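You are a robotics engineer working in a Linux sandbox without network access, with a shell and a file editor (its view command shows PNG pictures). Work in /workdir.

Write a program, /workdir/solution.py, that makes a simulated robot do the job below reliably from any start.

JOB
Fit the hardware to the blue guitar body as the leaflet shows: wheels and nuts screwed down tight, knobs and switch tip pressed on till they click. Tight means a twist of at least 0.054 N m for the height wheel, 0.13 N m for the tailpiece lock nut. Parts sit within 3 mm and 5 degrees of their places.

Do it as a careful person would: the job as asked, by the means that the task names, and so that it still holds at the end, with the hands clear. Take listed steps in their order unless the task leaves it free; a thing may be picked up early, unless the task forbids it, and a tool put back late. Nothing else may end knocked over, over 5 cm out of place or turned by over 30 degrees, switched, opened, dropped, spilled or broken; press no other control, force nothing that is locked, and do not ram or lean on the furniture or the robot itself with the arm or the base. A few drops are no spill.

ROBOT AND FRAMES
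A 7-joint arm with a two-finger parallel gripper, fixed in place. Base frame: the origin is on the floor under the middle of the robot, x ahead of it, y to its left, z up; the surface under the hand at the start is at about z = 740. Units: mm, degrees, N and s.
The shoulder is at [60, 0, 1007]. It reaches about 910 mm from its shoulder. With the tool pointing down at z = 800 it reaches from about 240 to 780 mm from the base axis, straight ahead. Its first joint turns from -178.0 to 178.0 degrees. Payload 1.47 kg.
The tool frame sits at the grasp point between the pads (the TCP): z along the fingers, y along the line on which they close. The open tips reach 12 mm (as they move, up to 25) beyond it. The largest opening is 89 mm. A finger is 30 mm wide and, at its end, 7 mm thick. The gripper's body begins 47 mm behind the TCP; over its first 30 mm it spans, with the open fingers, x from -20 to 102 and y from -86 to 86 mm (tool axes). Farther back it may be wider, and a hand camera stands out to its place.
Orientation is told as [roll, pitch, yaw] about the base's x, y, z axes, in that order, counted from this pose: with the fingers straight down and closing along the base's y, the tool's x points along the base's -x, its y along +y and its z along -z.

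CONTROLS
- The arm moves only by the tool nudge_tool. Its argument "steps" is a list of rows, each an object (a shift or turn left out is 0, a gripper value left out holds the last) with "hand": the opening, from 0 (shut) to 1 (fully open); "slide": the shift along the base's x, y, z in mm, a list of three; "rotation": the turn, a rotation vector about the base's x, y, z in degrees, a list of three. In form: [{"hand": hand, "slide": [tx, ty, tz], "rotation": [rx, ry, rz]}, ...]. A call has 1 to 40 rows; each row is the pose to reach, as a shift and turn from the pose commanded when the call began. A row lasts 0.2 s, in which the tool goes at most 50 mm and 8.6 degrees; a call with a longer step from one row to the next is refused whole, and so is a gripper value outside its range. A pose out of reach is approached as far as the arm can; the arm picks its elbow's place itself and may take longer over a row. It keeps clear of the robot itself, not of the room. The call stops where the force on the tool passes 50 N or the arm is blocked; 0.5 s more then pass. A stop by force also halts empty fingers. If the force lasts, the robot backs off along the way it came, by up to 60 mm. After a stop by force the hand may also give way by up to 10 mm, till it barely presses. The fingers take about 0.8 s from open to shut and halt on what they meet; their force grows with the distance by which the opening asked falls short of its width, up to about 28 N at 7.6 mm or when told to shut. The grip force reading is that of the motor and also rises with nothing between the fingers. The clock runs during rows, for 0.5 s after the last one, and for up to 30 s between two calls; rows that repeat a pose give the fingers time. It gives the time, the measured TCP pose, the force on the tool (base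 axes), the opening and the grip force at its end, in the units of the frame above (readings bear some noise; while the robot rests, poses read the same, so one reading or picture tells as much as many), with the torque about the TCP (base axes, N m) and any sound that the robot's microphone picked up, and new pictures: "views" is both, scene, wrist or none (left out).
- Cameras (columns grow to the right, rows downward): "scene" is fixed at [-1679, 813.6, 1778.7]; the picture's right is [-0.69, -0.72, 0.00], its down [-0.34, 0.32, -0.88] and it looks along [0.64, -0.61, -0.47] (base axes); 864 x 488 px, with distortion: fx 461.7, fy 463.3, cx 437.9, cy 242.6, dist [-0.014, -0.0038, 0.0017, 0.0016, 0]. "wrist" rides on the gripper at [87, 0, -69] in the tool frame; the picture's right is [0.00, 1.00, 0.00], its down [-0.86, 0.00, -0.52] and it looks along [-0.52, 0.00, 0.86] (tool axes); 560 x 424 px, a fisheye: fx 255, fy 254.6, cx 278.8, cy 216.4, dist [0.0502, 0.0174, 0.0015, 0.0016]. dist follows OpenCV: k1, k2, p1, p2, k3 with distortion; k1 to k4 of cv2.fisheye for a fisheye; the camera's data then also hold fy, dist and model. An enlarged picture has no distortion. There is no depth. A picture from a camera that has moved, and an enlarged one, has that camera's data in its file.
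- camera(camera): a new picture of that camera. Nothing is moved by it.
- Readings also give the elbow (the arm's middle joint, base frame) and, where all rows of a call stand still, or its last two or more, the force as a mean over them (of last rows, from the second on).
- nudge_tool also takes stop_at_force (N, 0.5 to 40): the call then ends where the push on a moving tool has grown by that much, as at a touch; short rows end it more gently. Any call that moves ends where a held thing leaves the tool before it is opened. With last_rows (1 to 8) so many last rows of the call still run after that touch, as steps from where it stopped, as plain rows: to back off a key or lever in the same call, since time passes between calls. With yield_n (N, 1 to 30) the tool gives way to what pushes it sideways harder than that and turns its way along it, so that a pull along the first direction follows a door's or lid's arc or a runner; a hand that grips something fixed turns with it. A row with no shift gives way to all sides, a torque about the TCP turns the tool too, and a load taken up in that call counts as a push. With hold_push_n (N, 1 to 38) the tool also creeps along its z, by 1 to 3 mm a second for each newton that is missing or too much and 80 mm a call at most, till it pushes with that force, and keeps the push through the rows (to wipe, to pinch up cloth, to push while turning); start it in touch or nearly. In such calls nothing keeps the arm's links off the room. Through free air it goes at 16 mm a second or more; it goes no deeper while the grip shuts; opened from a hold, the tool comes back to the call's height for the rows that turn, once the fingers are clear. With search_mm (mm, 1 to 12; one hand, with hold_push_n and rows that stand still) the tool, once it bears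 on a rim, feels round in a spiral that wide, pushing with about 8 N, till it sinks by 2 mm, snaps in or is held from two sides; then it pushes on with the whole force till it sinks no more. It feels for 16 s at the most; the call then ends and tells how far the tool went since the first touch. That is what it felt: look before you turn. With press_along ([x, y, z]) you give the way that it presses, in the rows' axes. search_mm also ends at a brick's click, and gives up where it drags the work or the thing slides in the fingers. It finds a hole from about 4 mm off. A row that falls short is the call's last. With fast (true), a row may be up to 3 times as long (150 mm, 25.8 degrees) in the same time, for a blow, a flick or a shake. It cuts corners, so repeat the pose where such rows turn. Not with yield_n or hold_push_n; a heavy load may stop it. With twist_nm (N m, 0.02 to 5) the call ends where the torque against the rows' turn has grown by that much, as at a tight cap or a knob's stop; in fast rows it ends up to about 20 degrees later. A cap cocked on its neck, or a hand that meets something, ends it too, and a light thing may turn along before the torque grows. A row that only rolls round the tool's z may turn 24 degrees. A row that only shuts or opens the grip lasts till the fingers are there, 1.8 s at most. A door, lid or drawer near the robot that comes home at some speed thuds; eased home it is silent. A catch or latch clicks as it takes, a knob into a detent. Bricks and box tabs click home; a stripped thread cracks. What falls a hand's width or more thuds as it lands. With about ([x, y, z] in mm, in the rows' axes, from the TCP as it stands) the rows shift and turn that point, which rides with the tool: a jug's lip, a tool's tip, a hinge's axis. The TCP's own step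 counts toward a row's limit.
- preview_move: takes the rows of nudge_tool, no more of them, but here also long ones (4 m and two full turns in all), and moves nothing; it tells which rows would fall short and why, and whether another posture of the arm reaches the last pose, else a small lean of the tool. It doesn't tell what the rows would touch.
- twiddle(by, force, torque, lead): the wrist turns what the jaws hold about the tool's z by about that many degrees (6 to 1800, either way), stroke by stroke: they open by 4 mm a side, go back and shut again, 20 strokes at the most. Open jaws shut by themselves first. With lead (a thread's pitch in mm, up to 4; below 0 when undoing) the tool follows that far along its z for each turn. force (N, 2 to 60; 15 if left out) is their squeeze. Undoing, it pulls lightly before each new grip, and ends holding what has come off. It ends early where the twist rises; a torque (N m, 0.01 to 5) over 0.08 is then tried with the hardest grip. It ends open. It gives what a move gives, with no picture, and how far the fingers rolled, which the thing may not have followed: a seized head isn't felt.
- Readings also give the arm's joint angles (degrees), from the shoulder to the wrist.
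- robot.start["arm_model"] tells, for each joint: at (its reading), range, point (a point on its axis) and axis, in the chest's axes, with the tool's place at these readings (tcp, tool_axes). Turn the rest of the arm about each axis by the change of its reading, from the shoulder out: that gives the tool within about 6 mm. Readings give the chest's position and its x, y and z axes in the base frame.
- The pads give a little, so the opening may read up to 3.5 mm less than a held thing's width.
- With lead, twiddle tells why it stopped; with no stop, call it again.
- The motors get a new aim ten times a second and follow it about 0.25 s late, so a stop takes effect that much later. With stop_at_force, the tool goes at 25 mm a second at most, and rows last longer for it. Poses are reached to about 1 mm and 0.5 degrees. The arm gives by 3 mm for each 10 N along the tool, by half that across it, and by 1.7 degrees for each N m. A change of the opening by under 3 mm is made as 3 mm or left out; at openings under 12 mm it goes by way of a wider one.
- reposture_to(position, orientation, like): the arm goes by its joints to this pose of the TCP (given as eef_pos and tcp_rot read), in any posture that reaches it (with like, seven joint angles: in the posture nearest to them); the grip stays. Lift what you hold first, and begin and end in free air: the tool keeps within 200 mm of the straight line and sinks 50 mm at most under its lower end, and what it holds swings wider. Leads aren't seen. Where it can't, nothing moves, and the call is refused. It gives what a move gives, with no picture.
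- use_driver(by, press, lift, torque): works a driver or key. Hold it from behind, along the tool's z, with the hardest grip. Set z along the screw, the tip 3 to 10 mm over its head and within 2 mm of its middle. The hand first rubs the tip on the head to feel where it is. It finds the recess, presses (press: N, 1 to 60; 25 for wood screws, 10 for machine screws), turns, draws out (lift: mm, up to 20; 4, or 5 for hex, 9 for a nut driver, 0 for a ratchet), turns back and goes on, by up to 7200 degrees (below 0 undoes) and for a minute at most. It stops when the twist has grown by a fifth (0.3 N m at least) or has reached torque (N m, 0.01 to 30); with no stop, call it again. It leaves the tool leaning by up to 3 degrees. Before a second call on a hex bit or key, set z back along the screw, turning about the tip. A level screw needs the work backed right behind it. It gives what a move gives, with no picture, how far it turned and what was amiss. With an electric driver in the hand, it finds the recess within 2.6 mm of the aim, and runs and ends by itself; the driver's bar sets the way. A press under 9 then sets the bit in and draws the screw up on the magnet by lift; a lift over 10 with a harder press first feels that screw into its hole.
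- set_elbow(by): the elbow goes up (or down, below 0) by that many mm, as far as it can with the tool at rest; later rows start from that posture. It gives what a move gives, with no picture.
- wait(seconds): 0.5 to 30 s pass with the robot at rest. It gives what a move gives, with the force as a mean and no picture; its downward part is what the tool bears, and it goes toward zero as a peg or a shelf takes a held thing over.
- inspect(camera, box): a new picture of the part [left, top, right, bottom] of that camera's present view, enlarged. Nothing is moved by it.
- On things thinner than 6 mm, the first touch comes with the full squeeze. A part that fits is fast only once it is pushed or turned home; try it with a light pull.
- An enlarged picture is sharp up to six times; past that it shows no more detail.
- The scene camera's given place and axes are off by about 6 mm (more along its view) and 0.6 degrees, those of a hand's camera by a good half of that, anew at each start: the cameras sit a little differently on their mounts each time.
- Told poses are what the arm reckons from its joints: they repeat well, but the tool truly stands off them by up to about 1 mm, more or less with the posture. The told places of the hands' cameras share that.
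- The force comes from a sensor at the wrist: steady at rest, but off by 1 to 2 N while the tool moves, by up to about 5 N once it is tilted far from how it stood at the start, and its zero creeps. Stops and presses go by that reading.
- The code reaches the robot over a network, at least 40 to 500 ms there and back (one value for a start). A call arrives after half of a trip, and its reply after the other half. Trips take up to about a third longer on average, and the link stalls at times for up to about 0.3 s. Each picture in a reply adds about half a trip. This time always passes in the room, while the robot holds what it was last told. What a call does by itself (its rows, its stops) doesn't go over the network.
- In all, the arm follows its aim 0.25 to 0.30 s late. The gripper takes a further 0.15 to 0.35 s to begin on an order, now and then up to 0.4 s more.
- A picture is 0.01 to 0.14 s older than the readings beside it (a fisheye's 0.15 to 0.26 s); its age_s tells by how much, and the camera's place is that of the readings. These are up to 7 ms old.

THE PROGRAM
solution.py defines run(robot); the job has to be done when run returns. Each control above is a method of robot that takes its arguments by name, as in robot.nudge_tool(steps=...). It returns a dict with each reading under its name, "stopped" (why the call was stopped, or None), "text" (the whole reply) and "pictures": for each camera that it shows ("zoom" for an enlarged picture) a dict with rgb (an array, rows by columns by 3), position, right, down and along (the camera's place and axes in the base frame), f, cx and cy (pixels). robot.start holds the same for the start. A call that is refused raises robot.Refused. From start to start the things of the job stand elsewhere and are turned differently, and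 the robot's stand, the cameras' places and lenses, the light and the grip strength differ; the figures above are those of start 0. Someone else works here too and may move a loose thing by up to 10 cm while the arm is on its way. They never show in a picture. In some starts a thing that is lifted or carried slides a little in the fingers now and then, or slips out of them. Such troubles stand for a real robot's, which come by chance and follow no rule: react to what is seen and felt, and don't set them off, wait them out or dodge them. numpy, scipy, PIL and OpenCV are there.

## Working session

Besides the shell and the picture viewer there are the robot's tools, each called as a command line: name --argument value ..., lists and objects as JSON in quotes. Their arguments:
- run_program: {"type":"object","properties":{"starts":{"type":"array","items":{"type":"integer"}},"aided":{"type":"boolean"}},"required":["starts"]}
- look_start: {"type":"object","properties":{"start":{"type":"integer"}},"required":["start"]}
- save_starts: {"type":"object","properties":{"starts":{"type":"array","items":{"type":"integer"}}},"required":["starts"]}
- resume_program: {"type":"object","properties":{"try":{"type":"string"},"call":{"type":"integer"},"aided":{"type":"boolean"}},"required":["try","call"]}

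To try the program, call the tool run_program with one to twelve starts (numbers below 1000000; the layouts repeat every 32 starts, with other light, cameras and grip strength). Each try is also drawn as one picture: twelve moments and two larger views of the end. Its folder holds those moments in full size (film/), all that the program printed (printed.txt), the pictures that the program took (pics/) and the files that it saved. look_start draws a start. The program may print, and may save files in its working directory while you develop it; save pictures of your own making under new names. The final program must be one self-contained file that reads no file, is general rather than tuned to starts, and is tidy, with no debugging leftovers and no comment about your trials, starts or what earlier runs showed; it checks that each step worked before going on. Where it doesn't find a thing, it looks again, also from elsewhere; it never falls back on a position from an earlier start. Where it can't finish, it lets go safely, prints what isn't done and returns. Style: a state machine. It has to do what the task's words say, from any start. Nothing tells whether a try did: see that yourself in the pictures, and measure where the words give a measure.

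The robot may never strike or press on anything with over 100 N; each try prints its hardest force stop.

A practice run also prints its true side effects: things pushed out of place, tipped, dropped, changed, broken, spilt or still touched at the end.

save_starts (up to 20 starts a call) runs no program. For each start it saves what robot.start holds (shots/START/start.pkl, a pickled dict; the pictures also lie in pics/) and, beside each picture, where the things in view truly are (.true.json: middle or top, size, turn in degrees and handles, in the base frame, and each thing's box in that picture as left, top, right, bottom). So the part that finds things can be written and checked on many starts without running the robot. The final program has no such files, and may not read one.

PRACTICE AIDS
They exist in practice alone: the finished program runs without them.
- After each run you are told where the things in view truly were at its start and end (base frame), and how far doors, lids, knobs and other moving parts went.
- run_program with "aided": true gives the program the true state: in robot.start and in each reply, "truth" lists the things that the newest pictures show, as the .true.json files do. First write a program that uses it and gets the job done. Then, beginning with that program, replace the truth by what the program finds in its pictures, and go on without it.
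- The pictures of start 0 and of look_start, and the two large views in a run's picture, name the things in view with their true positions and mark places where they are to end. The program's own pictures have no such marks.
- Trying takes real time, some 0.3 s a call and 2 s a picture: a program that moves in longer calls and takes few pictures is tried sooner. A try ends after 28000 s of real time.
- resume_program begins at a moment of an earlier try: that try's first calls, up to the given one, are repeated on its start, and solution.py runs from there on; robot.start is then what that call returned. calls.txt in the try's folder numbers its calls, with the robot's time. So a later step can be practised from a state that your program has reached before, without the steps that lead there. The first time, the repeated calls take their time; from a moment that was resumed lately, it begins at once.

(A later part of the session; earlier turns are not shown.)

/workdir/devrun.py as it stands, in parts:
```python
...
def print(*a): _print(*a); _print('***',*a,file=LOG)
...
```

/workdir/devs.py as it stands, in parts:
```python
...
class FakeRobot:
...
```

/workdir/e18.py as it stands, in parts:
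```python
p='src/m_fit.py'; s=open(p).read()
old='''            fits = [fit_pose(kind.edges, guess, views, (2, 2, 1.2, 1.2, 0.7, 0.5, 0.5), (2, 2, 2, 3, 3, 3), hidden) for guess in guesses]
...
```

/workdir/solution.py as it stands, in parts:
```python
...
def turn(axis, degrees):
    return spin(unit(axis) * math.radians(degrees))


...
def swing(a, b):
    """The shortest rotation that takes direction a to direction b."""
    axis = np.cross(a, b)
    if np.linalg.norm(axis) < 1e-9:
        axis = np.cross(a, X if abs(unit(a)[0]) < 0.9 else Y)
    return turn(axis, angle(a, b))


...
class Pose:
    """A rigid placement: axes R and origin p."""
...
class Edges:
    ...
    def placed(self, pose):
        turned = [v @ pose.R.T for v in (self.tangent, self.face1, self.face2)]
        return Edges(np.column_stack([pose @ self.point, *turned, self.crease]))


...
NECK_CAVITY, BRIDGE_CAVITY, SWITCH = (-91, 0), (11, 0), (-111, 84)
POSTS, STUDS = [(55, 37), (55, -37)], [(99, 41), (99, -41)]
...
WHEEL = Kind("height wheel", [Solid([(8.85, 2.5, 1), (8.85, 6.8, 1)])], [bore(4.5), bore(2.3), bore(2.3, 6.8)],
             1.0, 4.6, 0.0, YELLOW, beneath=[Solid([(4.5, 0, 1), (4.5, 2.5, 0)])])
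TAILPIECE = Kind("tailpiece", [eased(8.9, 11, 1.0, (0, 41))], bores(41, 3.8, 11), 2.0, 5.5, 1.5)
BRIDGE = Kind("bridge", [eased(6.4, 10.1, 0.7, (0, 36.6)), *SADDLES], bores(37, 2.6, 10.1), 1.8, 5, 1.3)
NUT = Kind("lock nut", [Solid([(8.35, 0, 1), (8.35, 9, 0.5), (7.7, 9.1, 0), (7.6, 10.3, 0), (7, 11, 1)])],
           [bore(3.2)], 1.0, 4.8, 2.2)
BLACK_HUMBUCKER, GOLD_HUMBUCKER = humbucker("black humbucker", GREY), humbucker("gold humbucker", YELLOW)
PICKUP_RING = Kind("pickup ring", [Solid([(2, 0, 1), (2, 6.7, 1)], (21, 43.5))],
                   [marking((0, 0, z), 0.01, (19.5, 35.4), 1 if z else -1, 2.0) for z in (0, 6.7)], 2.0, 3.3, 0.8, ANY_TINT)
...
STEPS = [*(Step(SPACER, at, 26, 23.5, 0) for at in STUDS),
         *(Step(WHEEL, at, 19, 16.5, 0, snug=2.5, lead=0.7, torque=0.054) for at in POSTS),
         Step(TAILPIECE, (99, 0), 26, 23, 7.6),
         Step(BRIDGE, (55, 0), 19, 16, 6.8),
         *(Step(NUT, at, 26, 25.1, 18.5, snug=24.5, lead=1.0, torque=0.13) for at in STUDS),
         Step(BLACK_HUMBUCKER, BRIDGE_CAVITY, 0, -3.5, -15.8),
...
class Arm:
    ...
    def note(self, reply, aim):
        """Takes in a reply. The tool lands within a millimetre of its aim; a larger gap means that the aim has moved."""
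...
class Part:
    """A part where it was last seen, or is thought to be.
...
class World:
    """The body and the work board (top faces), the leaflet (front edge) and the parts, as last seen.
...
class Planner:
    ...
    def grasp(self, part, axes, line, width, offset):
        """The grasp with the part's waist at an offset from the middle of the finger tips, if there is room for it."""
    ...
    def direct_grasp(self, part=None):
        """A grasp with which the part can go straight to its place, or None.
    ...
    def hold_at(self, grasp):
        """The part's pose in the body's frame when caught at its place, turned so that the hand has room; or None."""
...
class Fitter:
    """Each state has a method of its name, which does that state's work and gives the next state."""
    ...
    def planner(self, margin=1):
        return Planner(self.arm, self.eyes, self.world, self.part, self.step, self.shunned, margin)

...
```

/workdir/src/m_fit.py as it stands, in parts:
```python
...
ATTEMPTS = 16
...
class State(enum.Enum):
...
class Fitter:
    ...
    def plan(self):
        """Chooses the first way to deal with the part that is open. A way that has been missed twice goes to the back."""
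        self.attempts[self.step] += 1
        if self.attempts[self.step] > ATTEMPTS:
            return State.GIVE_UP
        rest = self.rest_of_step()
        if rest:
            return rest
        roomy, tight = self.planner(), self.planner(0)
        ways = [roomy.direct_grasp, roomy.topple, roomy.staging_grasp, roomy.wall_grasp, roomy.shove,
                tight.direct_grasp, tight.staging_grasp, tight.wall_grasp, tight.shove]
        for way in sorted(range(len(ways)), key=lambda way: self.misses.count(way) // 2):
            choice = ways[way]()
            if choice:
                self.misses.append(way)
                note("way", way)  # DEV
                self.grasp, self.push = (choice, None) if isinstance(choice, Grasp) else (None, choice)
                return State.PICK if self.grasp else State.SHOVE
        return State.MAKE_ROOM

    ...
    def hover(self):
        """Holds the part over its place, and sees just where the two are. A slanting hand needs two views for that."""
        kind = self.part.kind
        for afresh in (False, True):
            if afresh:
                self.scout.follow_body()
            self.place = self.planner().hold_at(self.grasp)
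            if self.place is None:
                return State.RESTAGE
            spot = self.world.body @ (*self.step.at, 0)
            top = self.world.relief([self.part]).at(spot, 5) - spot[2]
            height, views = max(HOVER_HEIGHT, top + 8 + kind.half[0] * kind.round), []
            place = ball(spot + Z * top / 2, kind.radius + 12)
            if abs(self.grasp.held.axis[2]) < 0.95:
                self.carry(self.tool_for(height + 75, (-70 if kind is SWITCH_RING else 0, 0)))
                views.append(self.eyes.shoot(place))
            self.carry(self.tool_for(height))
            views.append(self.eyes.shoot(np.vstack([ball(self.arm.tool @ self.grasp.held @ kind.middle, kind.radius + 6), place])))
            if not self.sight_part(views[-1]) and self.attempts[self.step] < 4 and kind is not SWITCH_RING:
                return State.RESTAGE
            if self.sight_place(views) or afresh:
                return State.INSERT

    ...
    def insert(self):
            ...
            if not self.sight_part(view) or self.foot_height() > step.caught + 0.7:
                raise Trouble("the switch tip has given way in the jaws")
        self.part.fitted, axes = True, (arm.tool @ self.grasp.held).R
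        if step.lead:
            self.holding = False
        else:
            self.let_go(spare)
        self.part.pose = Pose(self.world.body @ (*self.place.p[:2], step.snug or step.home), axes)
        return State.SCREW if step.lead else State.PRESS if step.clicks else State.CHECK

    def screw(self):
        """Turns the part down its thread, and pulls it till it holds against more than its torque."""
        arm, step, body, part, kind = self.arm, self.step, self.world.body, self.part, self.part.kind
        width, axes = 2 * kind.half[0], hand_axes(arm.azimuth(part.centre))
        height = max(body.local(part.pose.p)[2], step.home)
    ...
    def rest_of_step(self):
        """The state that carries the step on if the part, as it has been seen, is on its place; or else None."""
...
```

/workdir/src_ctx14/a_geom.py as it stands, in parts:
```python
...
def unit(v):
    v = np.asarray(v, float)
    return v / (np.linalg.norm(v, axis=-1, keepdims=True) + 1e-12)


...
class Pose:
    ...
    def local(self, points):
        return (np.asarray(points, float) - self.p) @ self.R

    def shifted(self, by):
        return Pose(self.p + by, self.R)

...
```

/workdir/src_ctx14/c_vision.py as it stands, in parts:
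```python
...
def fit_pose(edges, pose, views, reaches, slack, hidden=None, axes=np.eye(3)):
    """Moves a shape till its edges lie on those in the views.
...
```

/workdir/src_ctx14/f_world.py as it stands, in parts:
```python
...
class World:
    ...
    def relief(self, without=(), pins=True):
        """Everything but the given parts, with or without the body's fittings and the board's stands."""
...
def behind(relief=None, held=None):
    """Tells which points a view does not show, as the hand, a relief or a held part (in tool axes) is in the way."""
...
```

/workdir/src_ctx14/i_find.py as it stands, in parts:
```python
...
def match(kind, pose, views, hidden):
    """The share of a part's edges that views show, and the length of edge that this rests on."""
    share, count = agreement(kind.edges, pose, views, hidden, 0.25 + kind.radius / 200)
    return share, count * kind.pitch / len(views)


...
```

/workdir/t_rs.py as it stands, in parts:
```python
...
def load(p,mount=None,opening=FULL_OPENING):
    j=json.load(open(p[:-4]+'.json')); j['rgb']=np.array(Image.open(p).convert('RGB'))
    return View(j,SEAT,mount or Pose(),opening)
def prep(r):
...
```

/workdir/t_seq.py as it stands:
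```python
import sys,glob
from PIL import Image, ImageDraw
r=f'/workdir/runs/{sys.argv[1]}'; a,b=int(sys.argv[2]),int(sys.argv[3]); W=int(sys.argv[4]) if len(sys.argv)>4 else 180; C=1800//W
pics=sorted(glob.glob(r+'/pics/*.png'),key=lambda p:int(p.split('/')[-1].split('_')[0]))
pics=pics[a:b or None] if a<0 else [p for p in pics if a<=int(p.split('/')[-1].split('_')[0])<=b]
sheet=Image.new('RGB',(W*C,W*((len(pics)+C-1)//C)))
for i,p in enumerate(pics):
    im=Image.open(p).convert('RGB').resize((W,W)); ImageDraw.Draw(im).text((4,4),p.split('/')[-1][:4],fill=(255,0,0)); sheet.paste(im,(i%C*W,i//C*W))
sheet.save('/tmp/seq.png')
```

View /tmp/end.png

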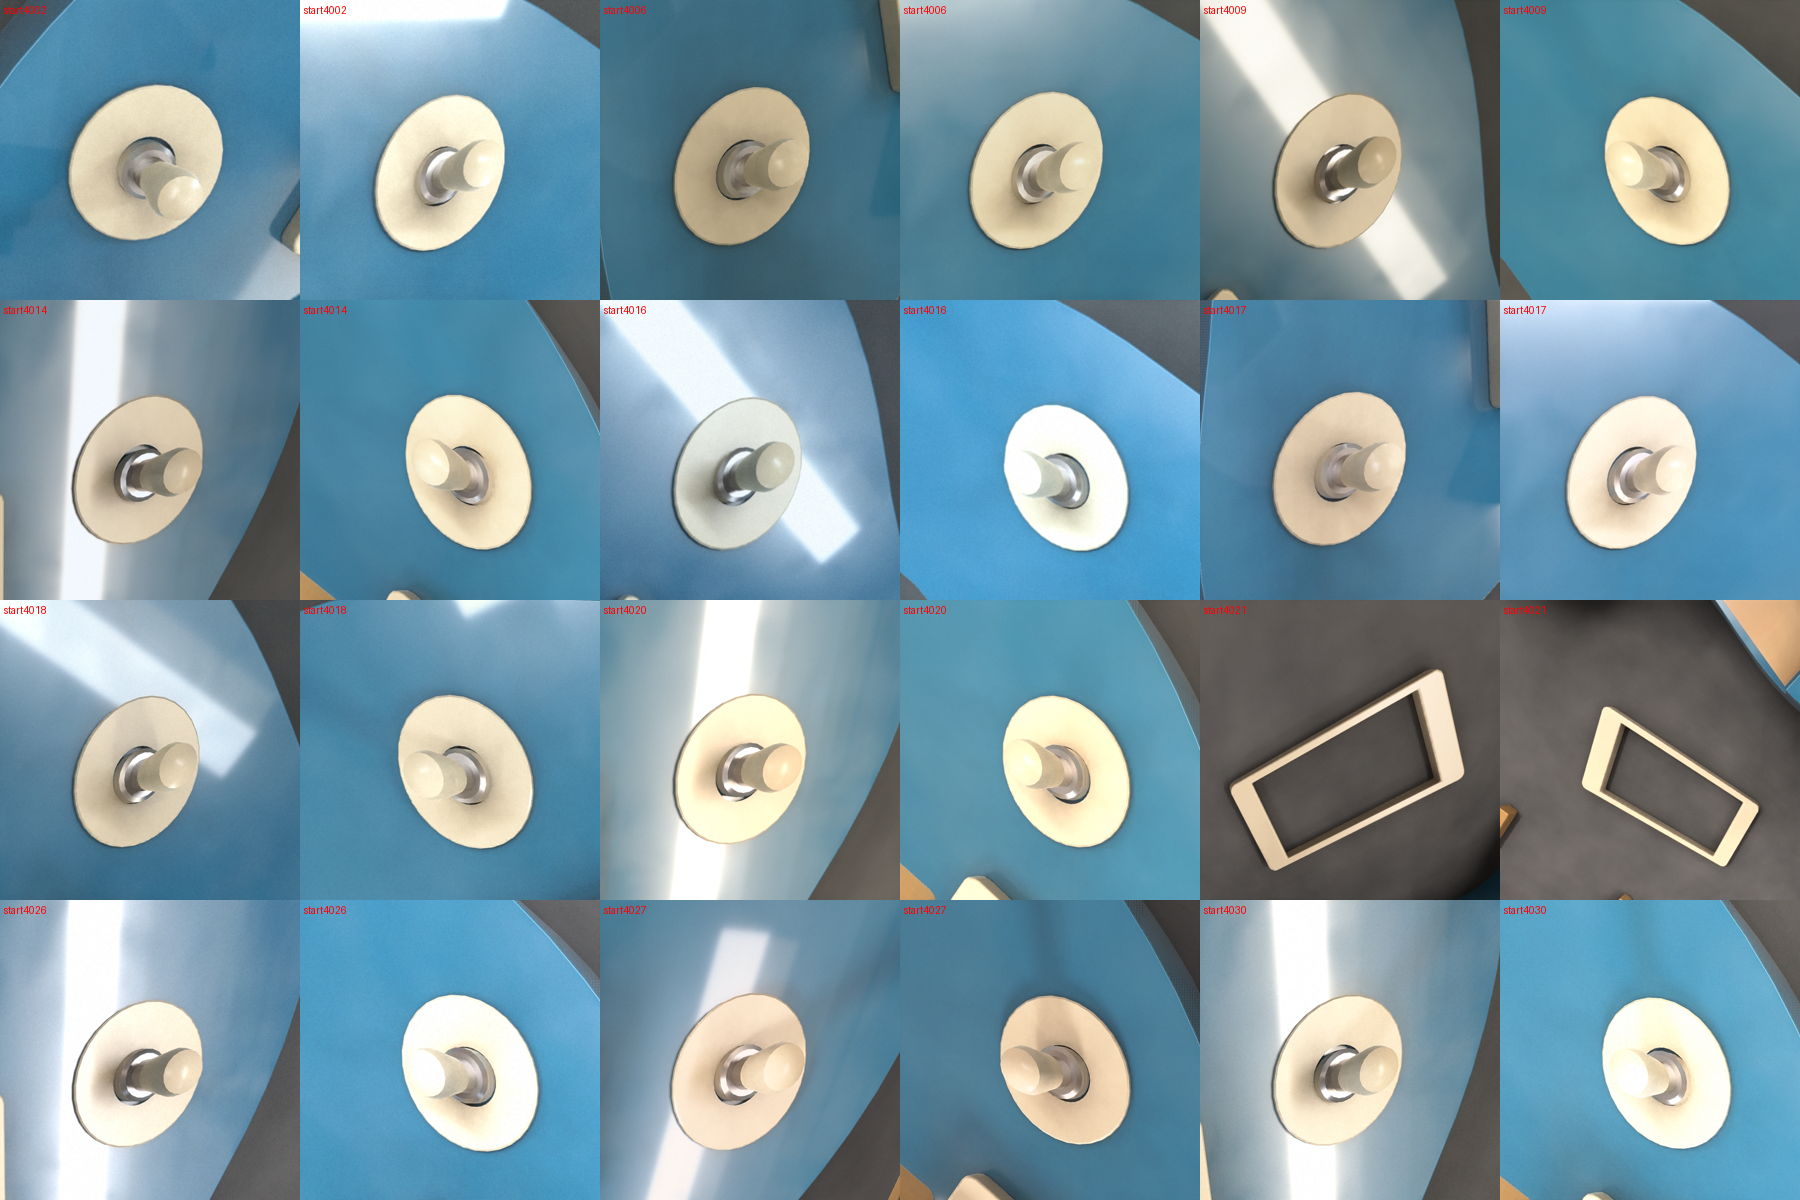

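```bash
cd /workdir && python3 t_seq.py 063_start4021 -88 0 150; sed -n 1497,1803p solution.py
```

```text
class Grasp(NamedTuple):
    """The tool's pose, the opening on the way in, the part's width, its pose in the shut jaws, and a pose to let it go in.

    direct: the part can go straight to its place.
    """
    tool: Pose
    opening: float
    width: float
    held: Pose
    refuge: Pose
    direct: bool = True


class Push(NamedTuple):
    """The tool's pose, its shift from there, and the opening."""
    tool: Pose
    shift: np.ndarray
    opening: float


def way_in(axes):
    """The steepest way down between the jaws."""
    return unit(axes[:, 1] * axes[2, 1] - Z)


def pinches(part):
    """Ways to close the jaws on a part: their line, the part's line that comes to lie on it, the width, and a cost."""
    kind, pose = part.kind, part.pose
    if kind.round:
        across = unit(np.cross(Z, pose.axis) + 1e-6 * X)
        lines = [(turn(pose.axis, a) @ across, 2 * kind.half[0], 0) for a in range(0, 360, 15)]
        lines += [(pose.axis * way, kind.height, 25) for way in (1, -1)]
    else:
        lines = [(line * way, width, 0.1 * width + 25 * (width > 80))
                 for line, width in zip(pose.R.T, [*2 * kind.half, kind.height]) for way in (1, -1)]
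    ways = [(line, line, width, cost + 45 * abs(line[2])) for line, width, cost in lines if abs(line[2]) < 0.6 and width < WIDEST]
    for _, line, width, cost in list(ways):
        if width < 20 and (not kind.round or abs(line[2]) < 0.1 and abs(pose.axis[2]) < 0.3):
            skewed = [turn(Z, skew) @ unit(line * [1, 1, 0]) for skew in (0, 20, -20, 40, -40)]
            ways += [(jaws, line, width, 0.3 * cost + 12 + 1.2 * angle(jaws, line)) for jaws in skewed if angle(jaws, line) > 3]
    return ways


def ways_down(kind, axes, width):
    """For a part with the given axes in the tool: the directions in the tool that could point down to set it down.

    Each comes with its cost, which is least if the part then falls the way it is wanted, and with how far
    the hand reaches below the part if that is held at the middle of the finger tips.
    """
    boxes = hand_boxes(width + 6) - Z * tip_reach(width)
    foot = -axes[:, 2]
    leans = [0] if kind is SWITCH_TIP else np.unique(np.minimum(np.arange(0, 61, 6), angle(Z, foot)))
    downs = [turn(np.cross(Z, foot) + 1e-6 * Y, lean) @ Z for lean in leans]
    downs += [] if kind.round else [turn(axes[:, 1], roll) @ foot for roll in range(-90, 91, 10)]
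    downs = np.array([down for down in downs if down[2] > 0.49 and abs(down[1]) < 0.35])
    leans = np.degrees(np.arccos(downs[:, 2].clip(0, 1)))
    lowest = np.maximum(downs[:, None] * boxes[:, 0], downs[:, None] * boxes[:, 1]).sum(2)
    lowest[:, 10:] += 10
    overhang = lowest.max(1) + 0.8 - ((kind.hull - Z * kind.waist) @ axes.T @ downs.T).max(0)
    x, y, z = (downs @ axes).T
    tilt = np.degrees(np.arctan2(np.hypot(x, y) if kind.round else np.abs(x), -z))
    tipping = math.degrees(math.atan2(kind.half[0], kind.middle[2])) - (0 if kind.round else 5)
    on_side = 100 + 0.8 * np.abs(tilt - 85) + 250 * (tilt > 168 - tipping)
    cost = on_side if kind is SWITCH_TIP else np.where(tilt < tipping - (12 if kind.round else 3), tilt ** 2 / 60, on_side)
    cost += 0.2 * leans + (0 if kind.round else 80 * y ** 2 + 200 * (np.abs(y) > 0.3))
    return downs, cost, overhang


def grip_cost(kind, axes, offsets):
    """For a part with the given axes in the tool: holding it near an edge of the pads, or far from its waist, is less sure."""
    flat = not kind.round or abs(axes[1, 2]) > 0.9
    extents = np.r_[np.minimum(0.6 * kind.half, 18) * flat, 0.33 * kind.height]
    steps = np.array(list(itertools.product(np.linspace(-1, 1, 5), repeat=3)))
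    x, _, z = (offsets[:, None] + steps * extents @ axes.T).T
    bite = np.minimum(15 - np.abs(x), -z - PAD_SETBACK).max(0)
    overhang = np.maximum(np.abs(offsets[:, 0]) - 8, 0) + np.maximum(offsets[:, 2] + 5, 0)
    return np.where(bite > 1.5, 45 / np.maximum(bite - 0.8, 0.1), np.inf) + overhang + 0.1 * np.abs(offsets[:, 0])


def drop_cost(drop):
    return 2.5 * np.maximum(drop, 0) + 0.3 * np.maximum(drop, 0) ** 2


def cheapest_first(choices):
    """The choices without their leading cost, in its order."""
    return [choice[1:] for choice in sorted(choices, key=lambda choice: choice[0])]


class Planner:
    """Chooses how to take a part, and how to hold it at its place or to set it down.

    shunned: grasp poses tried before; margin: 1 leaves room round the hand and at the joints' ends, 0 hardly any.
    """

    def __init__(self, arm, eyes, world, part, step, shunned, margin):
        self.arm, self.eyes, self.world, self.part, self.step, self.shunned = arm, eyes, world, part, step, shunned
        self.relief, self.margin = world.relief([part]), margin
        self.reachable = {}

    def arm_fits(self, tool):
        """Whether the joints allow a pose and the way up from it, with the forearm and the wrist clear."""
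        spare = 15 if self.margin else 3
        if abs(self.arm.roll_of(tool)) > self.arm.limits[6, 1] - spare or plan_distance(tool.p, self.arm.shoulder) < 200:
            return False
        key = (*np.rint(tool.p / 12), *tool.R.round(2).ravel())
        if key not in self.reachable:
            joints = self.arm.posture(tool, spare)
            self.reachable[key] = joints is not None and self.arm.posture(tool.shifted(Z * 70), spare / 2) is not None
            if self.reachable[key]:
                points = self.arm.chain(joints)[1]
                forearm = np.vstack([np.linspace(points[3], points[5], 6), points[6:]])
                self.reachable[key] = self.relief.clearance(forearm, 60) > 62
        return self.reachable[key]

    def room_for(self, tool, opening, least=0.5):
        """Whether the hand is clear at a pose and on its way there, and the arm allows it."""
        backs = np.linspace(0, STANDOFF, 5 if abs(tool.R[2, 1]) > 0.05 else 1)
        way = (tool.shifted(-way_in(tool.R) * back) for back in backs)
        return all(hand_clearance(self.relief, pose, opening, self.margin) > least for pose in way) and self.arm_fits(tool)

    def grasp(self, part, axes, line, width, offset):
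        """The grasp with the part's waist at an offset from the middle of the finger tips, if there is room for it."""
        waist, least = part.pose @ (Z * part.kind.waist), -1.3 if offset is LOW_CORNER else 0.0 if part.kind in LOW_KINDS else 0.5
        tool = Pose(waist - axes @ (offset + self.eyes.grip_offset + Z * tip_reach(width)), axes)
        pinched = part.pose.turned(swing(line, axes[:, 1]), waist)
        if hand_clearance(self.relief, tool, width, self.margin) < least:
            return None
        if angle(line, axes[:, 1]) > 3 and self.relief.clearance(pinched @ part.kind.edges.point, 2 * self.margin - 2) < -4:
            return None
        x, y, _ = (tool.local(part.pose @ part.kind.edges.point) - self.eyes.grip_offset).T
        needed = 2 * np.abs(y[np.abs(x) < 24]).max(initial=width / 2)
        for opening in (min(needed + spare, FULL_OPENING) for spare in (9, 5)):
            if needed < WIDEST and self.room_for(tool, opening, least):
                return Grasp(tool, opening, width, tool.inverse() @ pinched, tool)
        return None

    def approaches(self, part, pitches):
        """Tool axes for each way of taking a part, with the part's line and width and a cost."""
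        for jaws, line, width, cost in pinches(part):
            for pitch in pitches:
                fingers = turn(jaws, pitch) @ unit(jaws * jaws[2] - Z)
                axes = np.column_stack([np.cross(jaws, fingers), jaws, fingers])
                probe = Pose(part.centre - 20 * fingers, axes)
                if np.linalg.norm(probe.p - 247 * fingers - self.arm.shoulder) < 735:
                    failed = sum(np.linalg.norm(turn_vector(axes @ R.T)) < 25 for R in (tool.R for tool in self.shunned))
                    yield axes, line, width, cost + 0.3 * abs(pitch) + 0.06 * abs(self.arm.roll_of(probe)) + 40 * failed

    def direct_grasp(self, part=None):
        """A grasp with which the part can go straight to its place, or None.

        The switch tip is taken lying, at a slant; so is the switch ring if it lies flat, as only the pads' corners reach so low.
        """
        part = part or self.part
        kind, choices = part.kind, []
        for axes, line, width, cost in self.approaches(part, (0, 55, -55, 60, -60, 50, -50)):
            lean = angle(axes[:, 2], -part.pose.axis)
            if angle(line, axes[:, 1]) > 0.5 or width > FULL_OPENING - 9:
                continue
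            if lean < 0.5 and part.pose.axis[2] > 0.999:
                choices += [(cost + 30 * up + 9 * abs(x), axes, line, width, np.array([x, 0, kind.tips + up - kind.waist]))
                            for up in (0, 0.7, 1.5, 2.9) for x in (0, 5, -5, 9, -9) if kind.tips + up < kind.height - 2.4]
            elif kind is SWITCH_RING and part.pose.axis[2] > 0.999 and axes[2, 0] > 0:
                choices.append((cost + 200 + abs(lean - 55), axes, line, width, LOW_CORNER))
            elif lean < 42 and kind is SWITCH_TIP and abs(line[2]) < 0.1:
                choices += [(cost + abs(lean - 35) + 10 * offset[2], axes, line, width, offset) for offset in CORNERS]
        for choice in cheapest_first(choices):
            grasp = self.grasp(part, *choice)
            if grasp and self.hold_at(grasp):
                return grasp
        return None

    def hold_at(self, grasp):
        """The part's pose in the body's frame when caught at its place, turned so that the hand has room; or None."""
        step, choices = self.step, []
        for yaw in range(0, 360, 15 if step.kind.round else 180):
            place = Pose((*step.at, step.caught), turn(Z, yaw))
            tool = self.world.body @ place @ grasp.held.inverse()
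            choices.append((abs(self.arm.roll_of(tool)) + 0.3 * np.linalg.norm(turn_vector(tool.R @ grasp.tool.R.T)), place, tool))
        for place, tool in cheapest_first(choices):
            sweep = (0, -TWIST / 2, TWIST / 2) if step.kind.round else (0,)
            if all(self.room_for(tool.turned(turn(Z, a), self.world.body @ place.p), grasp.width + 1, -0.5) for a in sweep):
                return place
        return None

    def staging_grasp(self):
        """A grasp with which the part can be set down nearer to upright and within easy reach, or None."""
        part, choices, stageable = self.part, [], {}
        floor = self.relief.at(ball(part.centre, 25)).min()
        for axes, line, width, cost in self.approaches(part, [*range(-60, 61, 10), -5, 5]):
            held = axes.T @ swing(line, axes[:, 1]) @ part.pose.R
            downs, down_cost, overhang = ways_down(part.kind, held, width)
            costs = (down_cost[:, None] + drop_cost(overhang[:, None] - downs @ OFFSETS.T)).min(0) + grip_cost(part.kind, held, OFFSETS)
            lowest = (part.pose @ (Z * part.kind.waist))[2] - OFFSETS @ axes[2] - np.abs(axes[2, :2]) @ (16, width / 2 + 2)
            choices += [(cost + costs[i], axes, line, width, OFFSETS[i]) for i in np.flatnonzero((costs < np.inf) & (lowest > floor))]
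        for choice in cheapest_first(choices):
            grasp = stageable.get(choice[0].tobytes(), True) and self.grasp(part, *choice)
            refuge = grasp and self.staging_pose(grasp)
            if refuge:
                return grasp._replace(refuge=refuge, direct=False)
            if grasp:
                stageable[choice[0].tobytes()] = False
        return None

    def wall_grasp(self):
        """For a pickup ring that is hemmed in: a grasp on one of its walls, to set it down elsewhere; or None."""
        part, choices = self.part, []
        for (x, y), width, slides in RING_WALLS if part.kind is PICKUP_RING else ():
            line = part.pose.R @ unit((x, y, 0))
            for jaws, slide, up in itertools.product((line, -line), slides, (0.8, 2.2)):
                axes = np.column_stack([np.cross(part.pose.axis, jaws), jaws, -part.pose.axis])
                tool = Pose(part.pose @ (x, y, up) + axes @ (X * slide - Z * tip_reach(width) - self.eyes.grip_offset), axes)
                failed = sum(np.linalg.norm(tool.p - other.p) < 20 for other in self.shunned)
                choices.append((abs(slide) + 10 * (up - width) + 0.1 * abs(self.arm.roll_of(tool)) + 100 * failed, tool, width))
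        for tool, width in cheapest_first(choices):
            grasp = Grasp(tool, width + 9, width, tool.inverse() @ part.pose, tool, False)
            refuge = self.room_for(tool, grasp.opening) and self.staging_pose(grasp)
            if refuge:
                return grasp._replace(refuge=refuge)
        return None

    def staging_pose(self, grasp):
        """The tool's pose in which to let the held part go over a free place of the board, or None."""
        kind = self.part.kind
        waist = grasp.held @ (Z * kind.waist)
        downs, cost, overhang = ways_down(kind, grasp.held.R, grasp.width)
        drop = overhang - downs @ (waist - Z * tip_reach(grasp.width))
        for i in np.argsort(cost + drop_cost(drop))[:2]:
            height = self.world.board.p[2] + max(drop[i], 0) + ((grasp.held @ kind.hull - waist) @ downs[i]).max()
            for spot in self.free_spots:
                tools = [Pose(np.array([*spot[:2], height]) - R @ waist, R)
                         for R in (turn(Z, yaw) @ swing(downs[i], -Z) for yaw in range(0, 360, 20))]
                for tool in sorted(tools, key=lambda tool: abs(self.arm.roll_of(tool))):
                    if self.room_for(tool, grasp.width + 6) and (kind is not SWITCH_TIP or self.takes_tip(tool @ grasp.held)):
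                        return tool
        return None

    def takes_tip(self, pose):
        """Whether the switch tip could be taken to its place if it lay about so."""
        lying = Pose([*pose.p[:2], self.world.board.p[2] + TIP_LYING_HEIGHT], swing(pose.axis, pose.axis * [1, 1, 0]) @ pose.R)
        return all(self.direct_grasp(Part(SWITCH_TIP, lying.turned(turn(Z, a), lying.p))) for a in (0, -15, 15))

    def free_spots(self):
        """A few roomy places on the board within easy reach, the best first."""
        board, relief = self.world.board, self.relief
        u, v = np.arange(-450, 451, 5.0), np.arange(-175, 176, 5.0)
        points = board @ level(np.dstack(np.meshgrid(u, v)).reshape(-1, 2))
        free = (np.abs(relief.at(points, 3) - board.p[2]) < 0.5).reshape(len(v), len(u))
        free[[0, -1]] = free[:, [0, -1]] = False
        cells = np.rint((board.local(self.world.clutter)[:, :2] - [u[0], v[0]]) / 5).astype(int)
        free[np.clip(cells[:, 1], 0, len(v) - 1), np.clip(cells[:, 0], 0, len(u) - 1)] = False
        room = 5 * cv2.distanceTransform(free.astype(np.uint8), cv2.DIST_L2, 5).ravel() - self.part.kind.radius
        reach = plan_distance(points, self.arm.shoulder)
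        by_body = relief.at(points, 60) > self.world.body.p[2] - 1
        cost = 0.03 * plan_distance(points, self.part.centre) - np.minimum(room, 45) + 15 * by_body
        cost += 0.2 * np.maximum(np.abs(reach - 480) - 100, 0)
        cost += sum(10 * (plan_distance(points, tool.p) < 60) for tool in self.shunned)
        cost[(room < 3) | (reach < 290) | (reach > 680)] = np.inf
        spots = []
        while len(spots) < 8 and np.isfinite(cost.min()):
            spots.append(points[cost.argmin()])
            cost[plan_distance(points, spots[-1]) < 60] = np.inf
        return spots

    def shove(self):
        """For a part that lies too near something: a push with one pad of the open hand against its end, or None."""
        part, choices = self.part, []
        long_way = unit((part.pose.axis if part.kind.round else part.pose.R[:, 1]) * [1, 1, 0] + 1e-6 * X)
        hull = part.pose @ part.kind.hull
        if np.ptp(hull[:, 2]) < 3:
            return None
        for along, side in ((long_way * end, side) for end in (1, -1) for side in (1, -1)):
            crowded = (self.relief.at(hull + turn(Z, 90 * side) @ along * 14, 2) - hull[:, 2].min()).clip(0).mean()
            for slant, aside, lean, roll in itertools.product((70, 45, 30, 20, 5), (0, 6, 11), (0, 6, 15, 30), (90, -90)):
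                way = turn(Z, slant * side) @ along
                touch = hull[hull @ way < (hull @ way).min() + 0.1].mean(0)
                axes = turn(way, lean * np.sign(np.cross(Z, way) @ (touch - self.arm.shoulder))) @ hand_axes(bearing(way) + roll)
                pad = np.array([*touch[:2], hull[:, 2].min() + 2.5 + 16 * abs(axes[2, 0])])
                pad += turn(Z, 90 * side) @ way * aside - 3 * way
                tool = Pose(pad + way * FULL_OPENING / 2 - axes[:, 2] * tip_reach(FULL_OPENING), axes)
                choices.append((100 * crowded - slant + aside + 2 * lean + 0.05 * abs(self.arm.roll_of(tool)), tool, way * SHOVE))
        return self.first_free(cheapest_first(choices)[:len(choices) // 2], FULL_OPENING)

    def topple(self):
        """For the tailpiece on its narrow side: a push with the fingers' sides against its top that lays it flat, or None."""
        part, choices = self.part, []
        if part.kind is not TAILPIECE or max(abs(part.pose.axis[2]), abs(part.pose.R[2, 1])) > 0.2:
            return None
        hull = part.pose @ part.kind.hull
        for way, roll in itertools.product((unit(part.pose.axis * [1, 1, 0]) * side for side in (1, -1)), (0, 180)):
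            landing = self.relief.at(np.vstack([hull + way * ahead for ahead in (10, 20, 30)]), 3)
            if np.abs(landing - self.world.board.p[2]).max() < 0.5:
                tips = np.array([*part.centre[:2], hull[:, 2].max() - 6.5]) - way * (part.kind.middle[2] + 21)
                tool = Pose(tips + Z * tip_reach(20), hand_axes(bearing(way) + roll))
                choices.append((abs(self.arm.roll_of(tool)), tool, (way + 0.3 * Z) * TOPPLE))
        return self.first_free(cheapest_first(choices), 20)

    def first_free(self, pushes, opening):
        """The first push for which the hand has room, or None."""
        everything = self.world.relief()
        for tool, shift in pushes:
            free = all(self.room_for(tool.shifted(shift * share), opening) for share in (0, 0.5, 1))
            if free and hand_clearance(everything, tool, opening) > 0.5:
                return Push(tool, shift, opening)
        return None
```

View /tmp/seq.png

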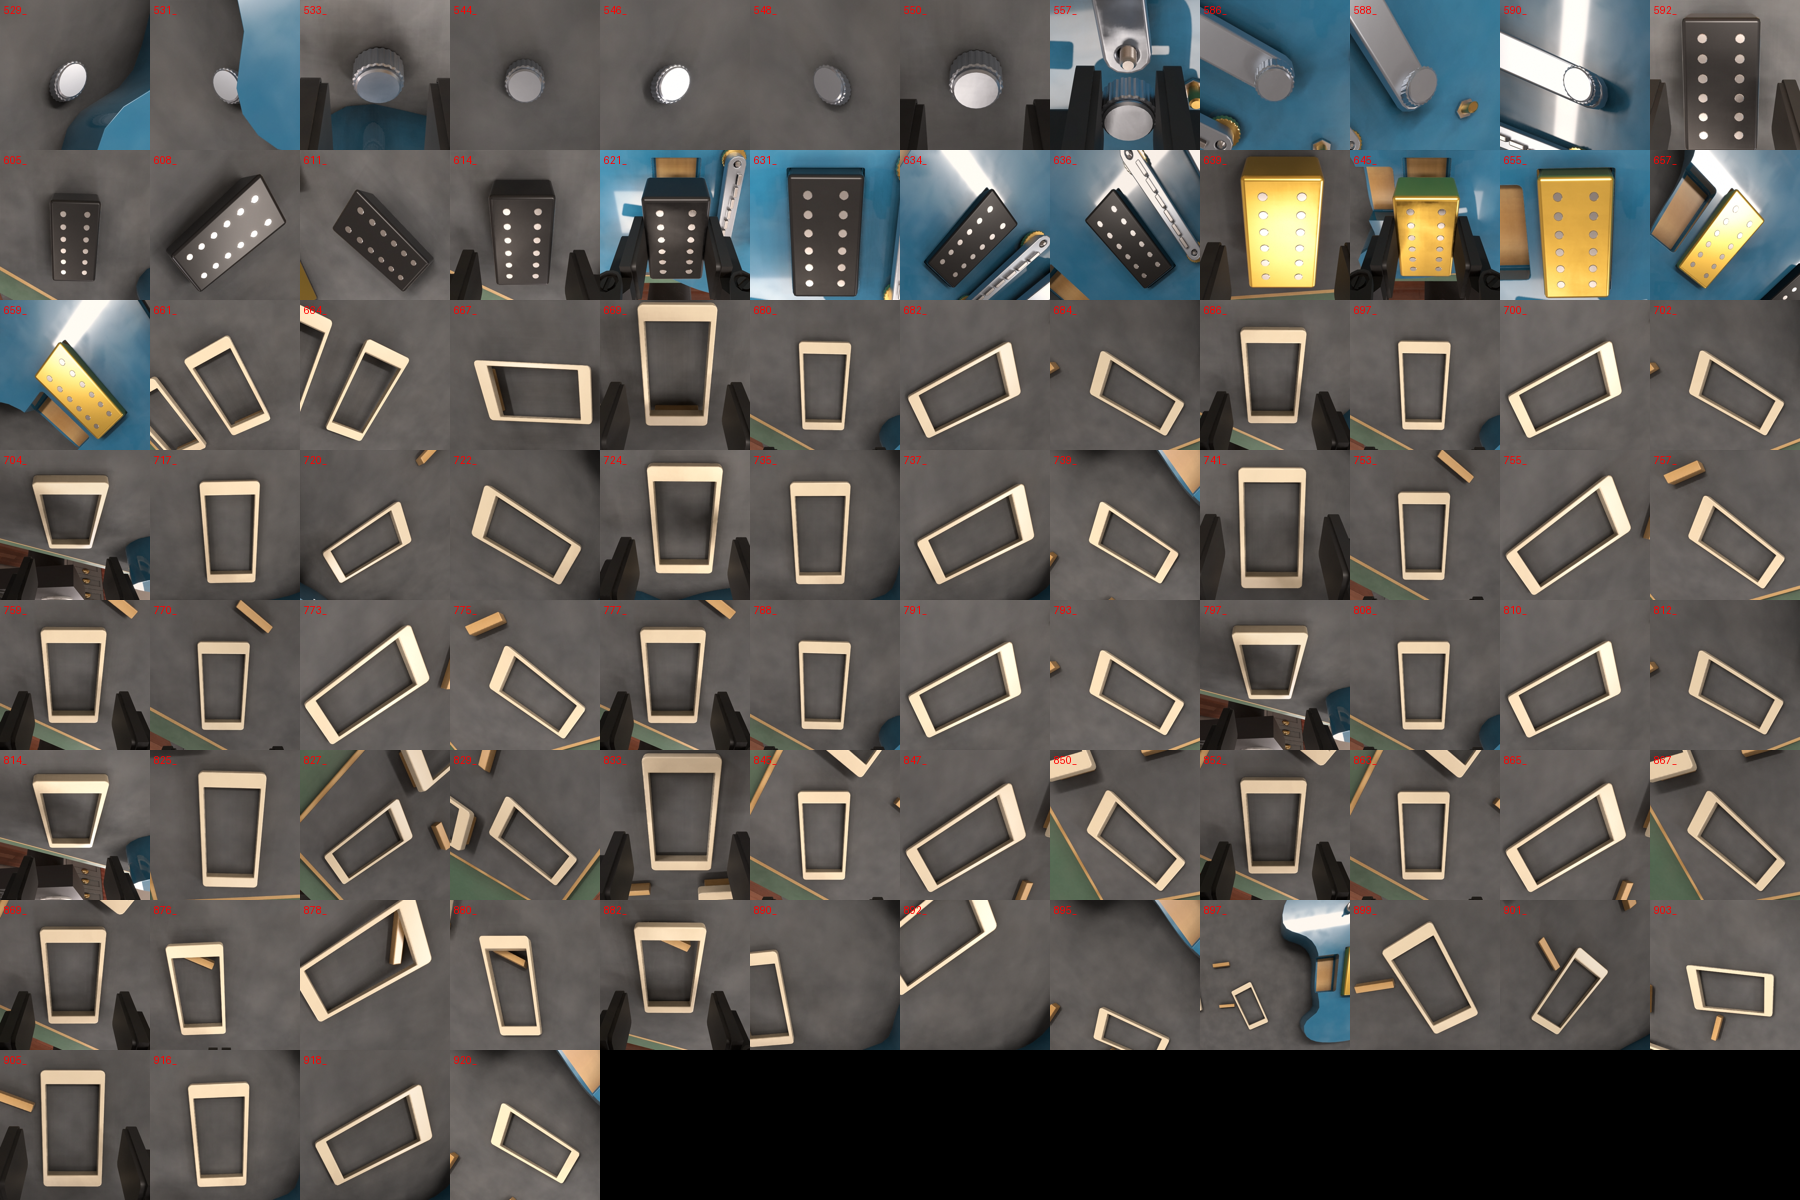

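```bash
cd /workdir && sed -n 946,957p solution.py; cat > t_4021.py <<'E'
from t_rs import *
import glob as _g
body=Pose((459.5,439.5,796.8),turn(Z,-45))
F=Fitter(FakeRobot(21)); 
for dx in (0,-0.5,-1,-1.5,-2):
  for dz in (0,1,2):
    world=World(body); F.scout.world=world
    def put(kind,at,z): 
        p=Part(kind,body@Pose((*at,z))); p.fitted=True; world.parts.append(p); return p
    put(BLACK_HUMBUCKER,BRIDGE_CAVITY,-15.8); put(GOLD_HUMBUCKER,NECK_CAVITY,-15.8); put(BRIDGE,(55+dx,0),6.8+dz); put(TAILPIECE,(99,0),7.6)
    for at in POSTS: put(WHEEL,at,0)
    for at in STUDS: put(NUT,at,18.5)
    F.part=Part(PICKUP_RING,Pose((285,586,752.8),turn(Z,150))); world.parts.append(F.part); F.step=STEPS[10]
    g=[F.planner(m).direct_grasp() for m in (1,0)]
    print(dx,dz,[None if x is None else (x.held.p.round(1)) for x in g],flush=True)
E
timeout 100 ./py t_4021.py; python3 t_seq.py 063_start4021 300 480 150
```

```text
def hand_clearance(relief, tool, opening, margin=1):
    """How far the finger ends stay above things, and the rest of the hand (with more room round it)."""
    ends, rest = hand_points(round(opening))
    wider = 8 if margin else 3
    return min(relief.clearance(tool @ ends, margin), relief.clearance(tool @ rest, wider) - wider / 2)


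# ---------------------------------------------------------------- looking

HEADROOM = 14.0


0 0 [array([ 0.,  0., 27.]), array([ 9. ,  0. , 24.1])]
0 1 [array([ 9.,  0., 27.]), array([ 9. ,  0. , 24.1])]
0 2 [None, array([ 9. ,  0. , 24.1])]
-0.5 0 [array([ 0.,  0., 27.]), array([ 0.,  0., 27.])]
-0.5 1 [None, array([ 9.,  0., 27.])]
-0.5 2 [None, None]
-1 0 [array([ 0.,  0., 27.]), array([ 0.,  0., 27.])]
-1 1 [None, array([ 9.,  0., 27.])]
-1 2 [None, None]
-1.5 0 [array([ 0.,  0., 27.]), array([ 0.,  0., 27.])]
-1.5 1 [None, None]
-1.5 2 [None, None]
-2 0 [array([ 0.,  0., 27.]), array([ 0.,  0., 27.])]
-2 1 [None, None]
-2 2 [None, None]
```

View /tmp/seq.png

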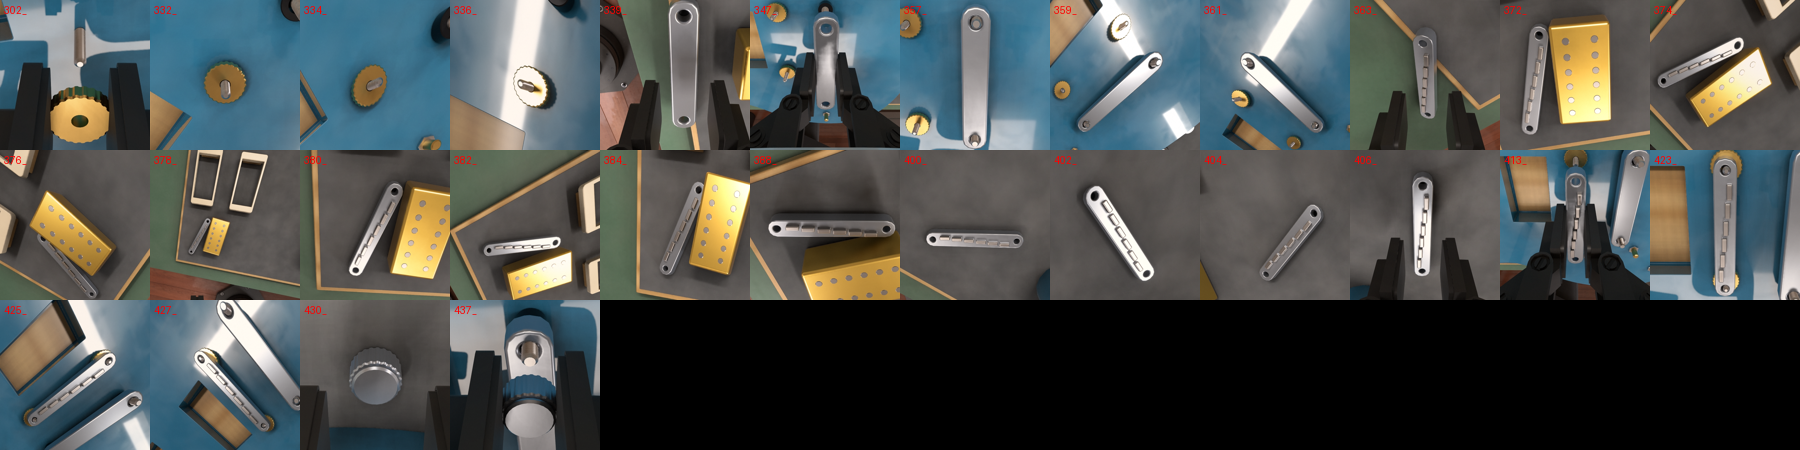

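```bash
cd /workdir && cat > t_b.py <<'E'
from t_rs import *
import glob as _g
r='/workdir/runs/063_start4021'
body,mount,_=prep(r)
views=[load(f'{r}/pics/{n}_zoom.png',mount) for n in (423,425,427)]
world=World(body); hidden=behind(world.relief(pins=False)); kind=BRIDGE
for yaw in (0,180):
    expected=body@Pose((55,0,6.8),turn(Z,yaw))
    for up in (0,3,6):
        f=fit_pose(kind.edges, expected.shifted(Z*up), views, (2, 2, 1.2, 1.2, 0.7, 0.5, 0.5), (2, 2, 2, 3, 3, 3), hidden)
        print(up,round(match(kind,f,views,hidden)[0],2),body.local(f.p)-(55,0,6.8),body.R.T@f.axis)
E
cat > t_mc3.py <<'E'
from t_rs import *
body=Pose((459.5,439.5,796.8),turn(Z,-45))
F=Fitter(FakeRobot(21)); rng=np.random.default_rng(0)
for i,step in enumerate(STEPS[:16]):
    ok=[]
    for dz in (0,1,2):
        world=World(body); F.scout.world=world
        for s in STEPS[:i]:
            toward=unit(np.array([*np.subtract(step.at,s.at),0.])+1e-6)*0.8
            p=Part(s.kind,body@Pose(np.array([*s.at,s.home+dz])+toward)); p.fitted=True; world.parts.append(p)
        F.part=Part(step.kind,Pose(world.board@(-260,-90,0),turn(Z,150))); world.parts.append(F.part); F.step=step
        ok.append(''.join('y' if F.planner(m).direct_grasp() else 'N' for m in (1,0)))
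    print(i,step.kind.name,ok,flush=True)
E
(timeout 100 ./py t_b.py > /tmp/b.txt 2>&1 & timeout 100 ./py t_mc3.py > /tmp/c.txt 2>&1; wait); cat /tmp/b.txt /tmp/c.txt
```

```text
0 0.68 [-0.8  -0.2   0.67] [0.01 0.   1.  ]
3 0.59 [-0.65 -0.12  1.53] [ 0.02 -0.01  1.  ]
6 0.36 [ 0.71 -0.1   5.53] [-0.05  0.    1.  ]
0 0.68 [-0.8  -0.2   0.66] [0.01 0.   1.  ]
3 0.58 [-0.63 -0.13  1.56] [ 0.02 -0.01  1.  ]
6 0.37 [ 0.72 -0.1   5.67] [-0.05 -0.    1.  ]
0 spacer ['yy', 'yy', 'yy']
1 spacer ['yy', 'yy', 'yy']
2 height wheel ['yy', 'yy', 'yy']
3 height wheel ['yy', 'yy', 'yy']
4 tailpiece ['yy', 'yy', 'yy']
5 bridge ['yy', 'yy', 'yy']
6 lock nut ['yy', 'yy', 'yy']
7 lock nut ['yy', 'yy', 'yy']
8 black humbucker ['yy', 'yy', 'yy']
9 gold humbucker ['yy', 'yy', 'yy']
10 pickup ring ['yy', 'Ny', 'NN']
11 pickup ring ['yy', 'yy', 'yy']
12 amber knob ['yy', 'yy', 'yy']
13 amber knob ['yy', 'yy', 'yy']
14 black knob ['yy', 'yy', 'yy']
15 black knob ['yy', 'yy', 'yy']
```

```bash
cd /workdir && cat > e19.py <<'E'
p='src/m_fit.py'; s=open(p).read()
def sub(old,new):
    global s
    assert s.count(old)==1,old; s=s.replace(old,new)
sub('''        """Chooses the first way to deal with the part that is open. A way that has been missed twice goes to the back."""
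''','''        """Chooses the first way to deal with the part that is open.

        A way that has been missed twice goes to the back; once half the attempts are spent, less room will do for a direct grasp.
        """
''')
sub('''        ways = [roomy.direct_grasp, roomy.topple,''','''        first = tight if self.attempts[self.step] > ATTEMPTS / 2 else roomy
        ways = [first.direct_grasp, roomy.topple,''')
sub('''            self.place = self.planner().hold_at(self.grasp)
''','''            self.place = self.planner().hold_at(self.grasp) or self.planner(0).hold_at(self.grasp)
''')
sub('''            return State.SCREW if step.lead else State.PRESS
        self.placed[step] = part
''','''            return State.SCREW if step.lead else State.PRESS
        if part.kind is BRIDGE:
            # The fingers pass close by it with a pickup ring, and the wheels give its height more exactly than pictures do.
            part.pose = Pose(part.pose.p - body.axis * off[2], swing(part.pose.axis, body.axis) @ part.pose.R)
        self.placed[step] = part
''')
open(p,'w').write(s)
E
python3 e19.py && ./mk.sh && python3 -m py_compile solution.py && diff solution.py final_v3.py; python3 t_names.py | tail -2
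cat > t_4021b.py <<'E'
from t_rs import *
body=Pose((459.5,439.5,796.8),turn(Z,-45))
F=Fitter(FakeRobot(21))
for dx,dz,tilt in ((-0.8,.67,0.6),(-0.65,1.53,1.2),(-1.5,2,-2),(0,0,0),(0.5,-1,0)):
    world=World(body); F.scout.world=world
    def put(kind,at,z,R=np.eye(3)): 
        p=Part(kind,body@Pose((*at,z),R)); p.fitted=True; world.parts.append(p); return p
    put(BLACK_HUMBUCKER,BRIDGE_CAVITY,-15.8); put(GOLD_HUMBUCKER,NECK_CAVITY,-15.8); b=put(BRIDGE,(55+dx,0),6.8+dz,turn(Y,tilt)); put(TAILPIECE,(99,0),7.6)
    for at in POSTS: put(WHEEL,at,0)
    ring=Part(PICKUP_RING,Pose((285,586,752.8),turn(Z,150))); world.parts.append(ring)
    F.part,F.step=ring,STEPS[10]; before=bool(F.planner().direct_grasp())
    F.part,F.step=b,STEPS[5]; st=F.rest_of_step()
    F.part,F.step=ring,STEPS[10]; F.attempts.clear(); s=F.plan()
    print(dx,dz,'before',before,st,body.local(b.pose.p),s,F.grasp.direct,bool(F.planner().hold_at(F.grasp)))
E
timeout 60 ./py t_4021b.py; cp solution.py final_v4.py
```

```text
1977,1980c1977
<         """Chooses the first way to deal with the part that is open.
< 
<         A way that has been missed twice goes to the back; once half the attempts are spent, less room will do for a direct grasp.
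<         """
---
>         """Chooses the first way to deal with the part that is open. A way that has been missed twice goes to the back."""
1988,1989c1985
<         first = tight if self.attempts[self.step] > ATTEMPTS / 2 else roomy
<         ways = [first.direct_grasp, roomy.topple, roomy.staging_grasp, roomy.wall_grasp, roomy.shove,
---
>         ways = [roomy.direct_grasp, roomy.topple, roomy.staging_grasp, roomy.wall_grasp, roomy.shove,
2081c2077
<             self.place = self.planner().hold_at(self.grasp) or self.planner(0).hold_at(self.grasp)
---
>             self.place = self.planner().hold_at(self.grasp)
2252,2254d2247
<         if part.kind is BRIDGE:
<             # The fingers pass close by it with a pickup ring, and the wheels give its height more exactly than pictures do.
<             part.pose = Pose(part.pose.p - body.axis * off[2], swing(part.pose.axis, body.axis) @ part.pose.R)
attrs unused set()
long [1689] 2346
seat [-0.8   0.    0.67] 0.600000010943192 0.0
way 0
-0.8 0.67 before True State.NEXT_STEP [54.2  0.   6.8] State.PICK True True
seat [-0.65 -0.    1.53] 1.2000000054697595 0.0
way 0
-0.65 1.53 before False State.NEXT_STEP [54.35 -0.    6.8 ] State.PICK True True
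seat [-1.5 -0.   2. ] 2.000000003279885 0.0
way 2
-1.5 2 before False State.NEXT_STEP [53.5 -0.   6.8] State.PICK False False
seat [ 0.  0. -0.] 0.00011459665254114654 0.0
way 2
0 0 before True State.NEXT_STEP [55.   0.   6.8] State.PICK False False
seat [ 0.5  0.  -1. ] 0.00011459665254114654 0.0
way 3
0.5 -1 before True State.NEXT_STEP [55.5  0.   6.8] State.PICK False False
```

```bash
cd /workdir && sed -i 's/F.attempts.clear();/F.attempts.clear(); F.misses=[];/' t_4021b.py && timeout 60 ./py t_4021b.py | grep before; grep -c "note(" solution.py; grep -n "print(" solution.py; cmp solution.py final_v4.py
```

```text
-0.8 0.67 before True State.NEXT_STEP [54.2  0.   6.8] State.PICK True True
-0.65 1.53 before False State.NEXT_STEP [54.35 -0.    6.8 ] State.PICK True True
-1.5 2 before False State.NEXT_STEP [53.5 -0.   6.8] State.PICK True True
0 0 before True State.NEXT_STEP [55.   0.   6.8] State.PICK True True
0.5 -1 before True State.NEXT_STEP [55.5  0.   6.8] State.PICK True True
6
1859:                print(f"Trouble in {state.name}: {trouble}")
1866:                print(f"Not done: the {step.kind.name} at {step.at} on the body")
2285:        print(f"The {kind.name} does not sit at its place")
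```

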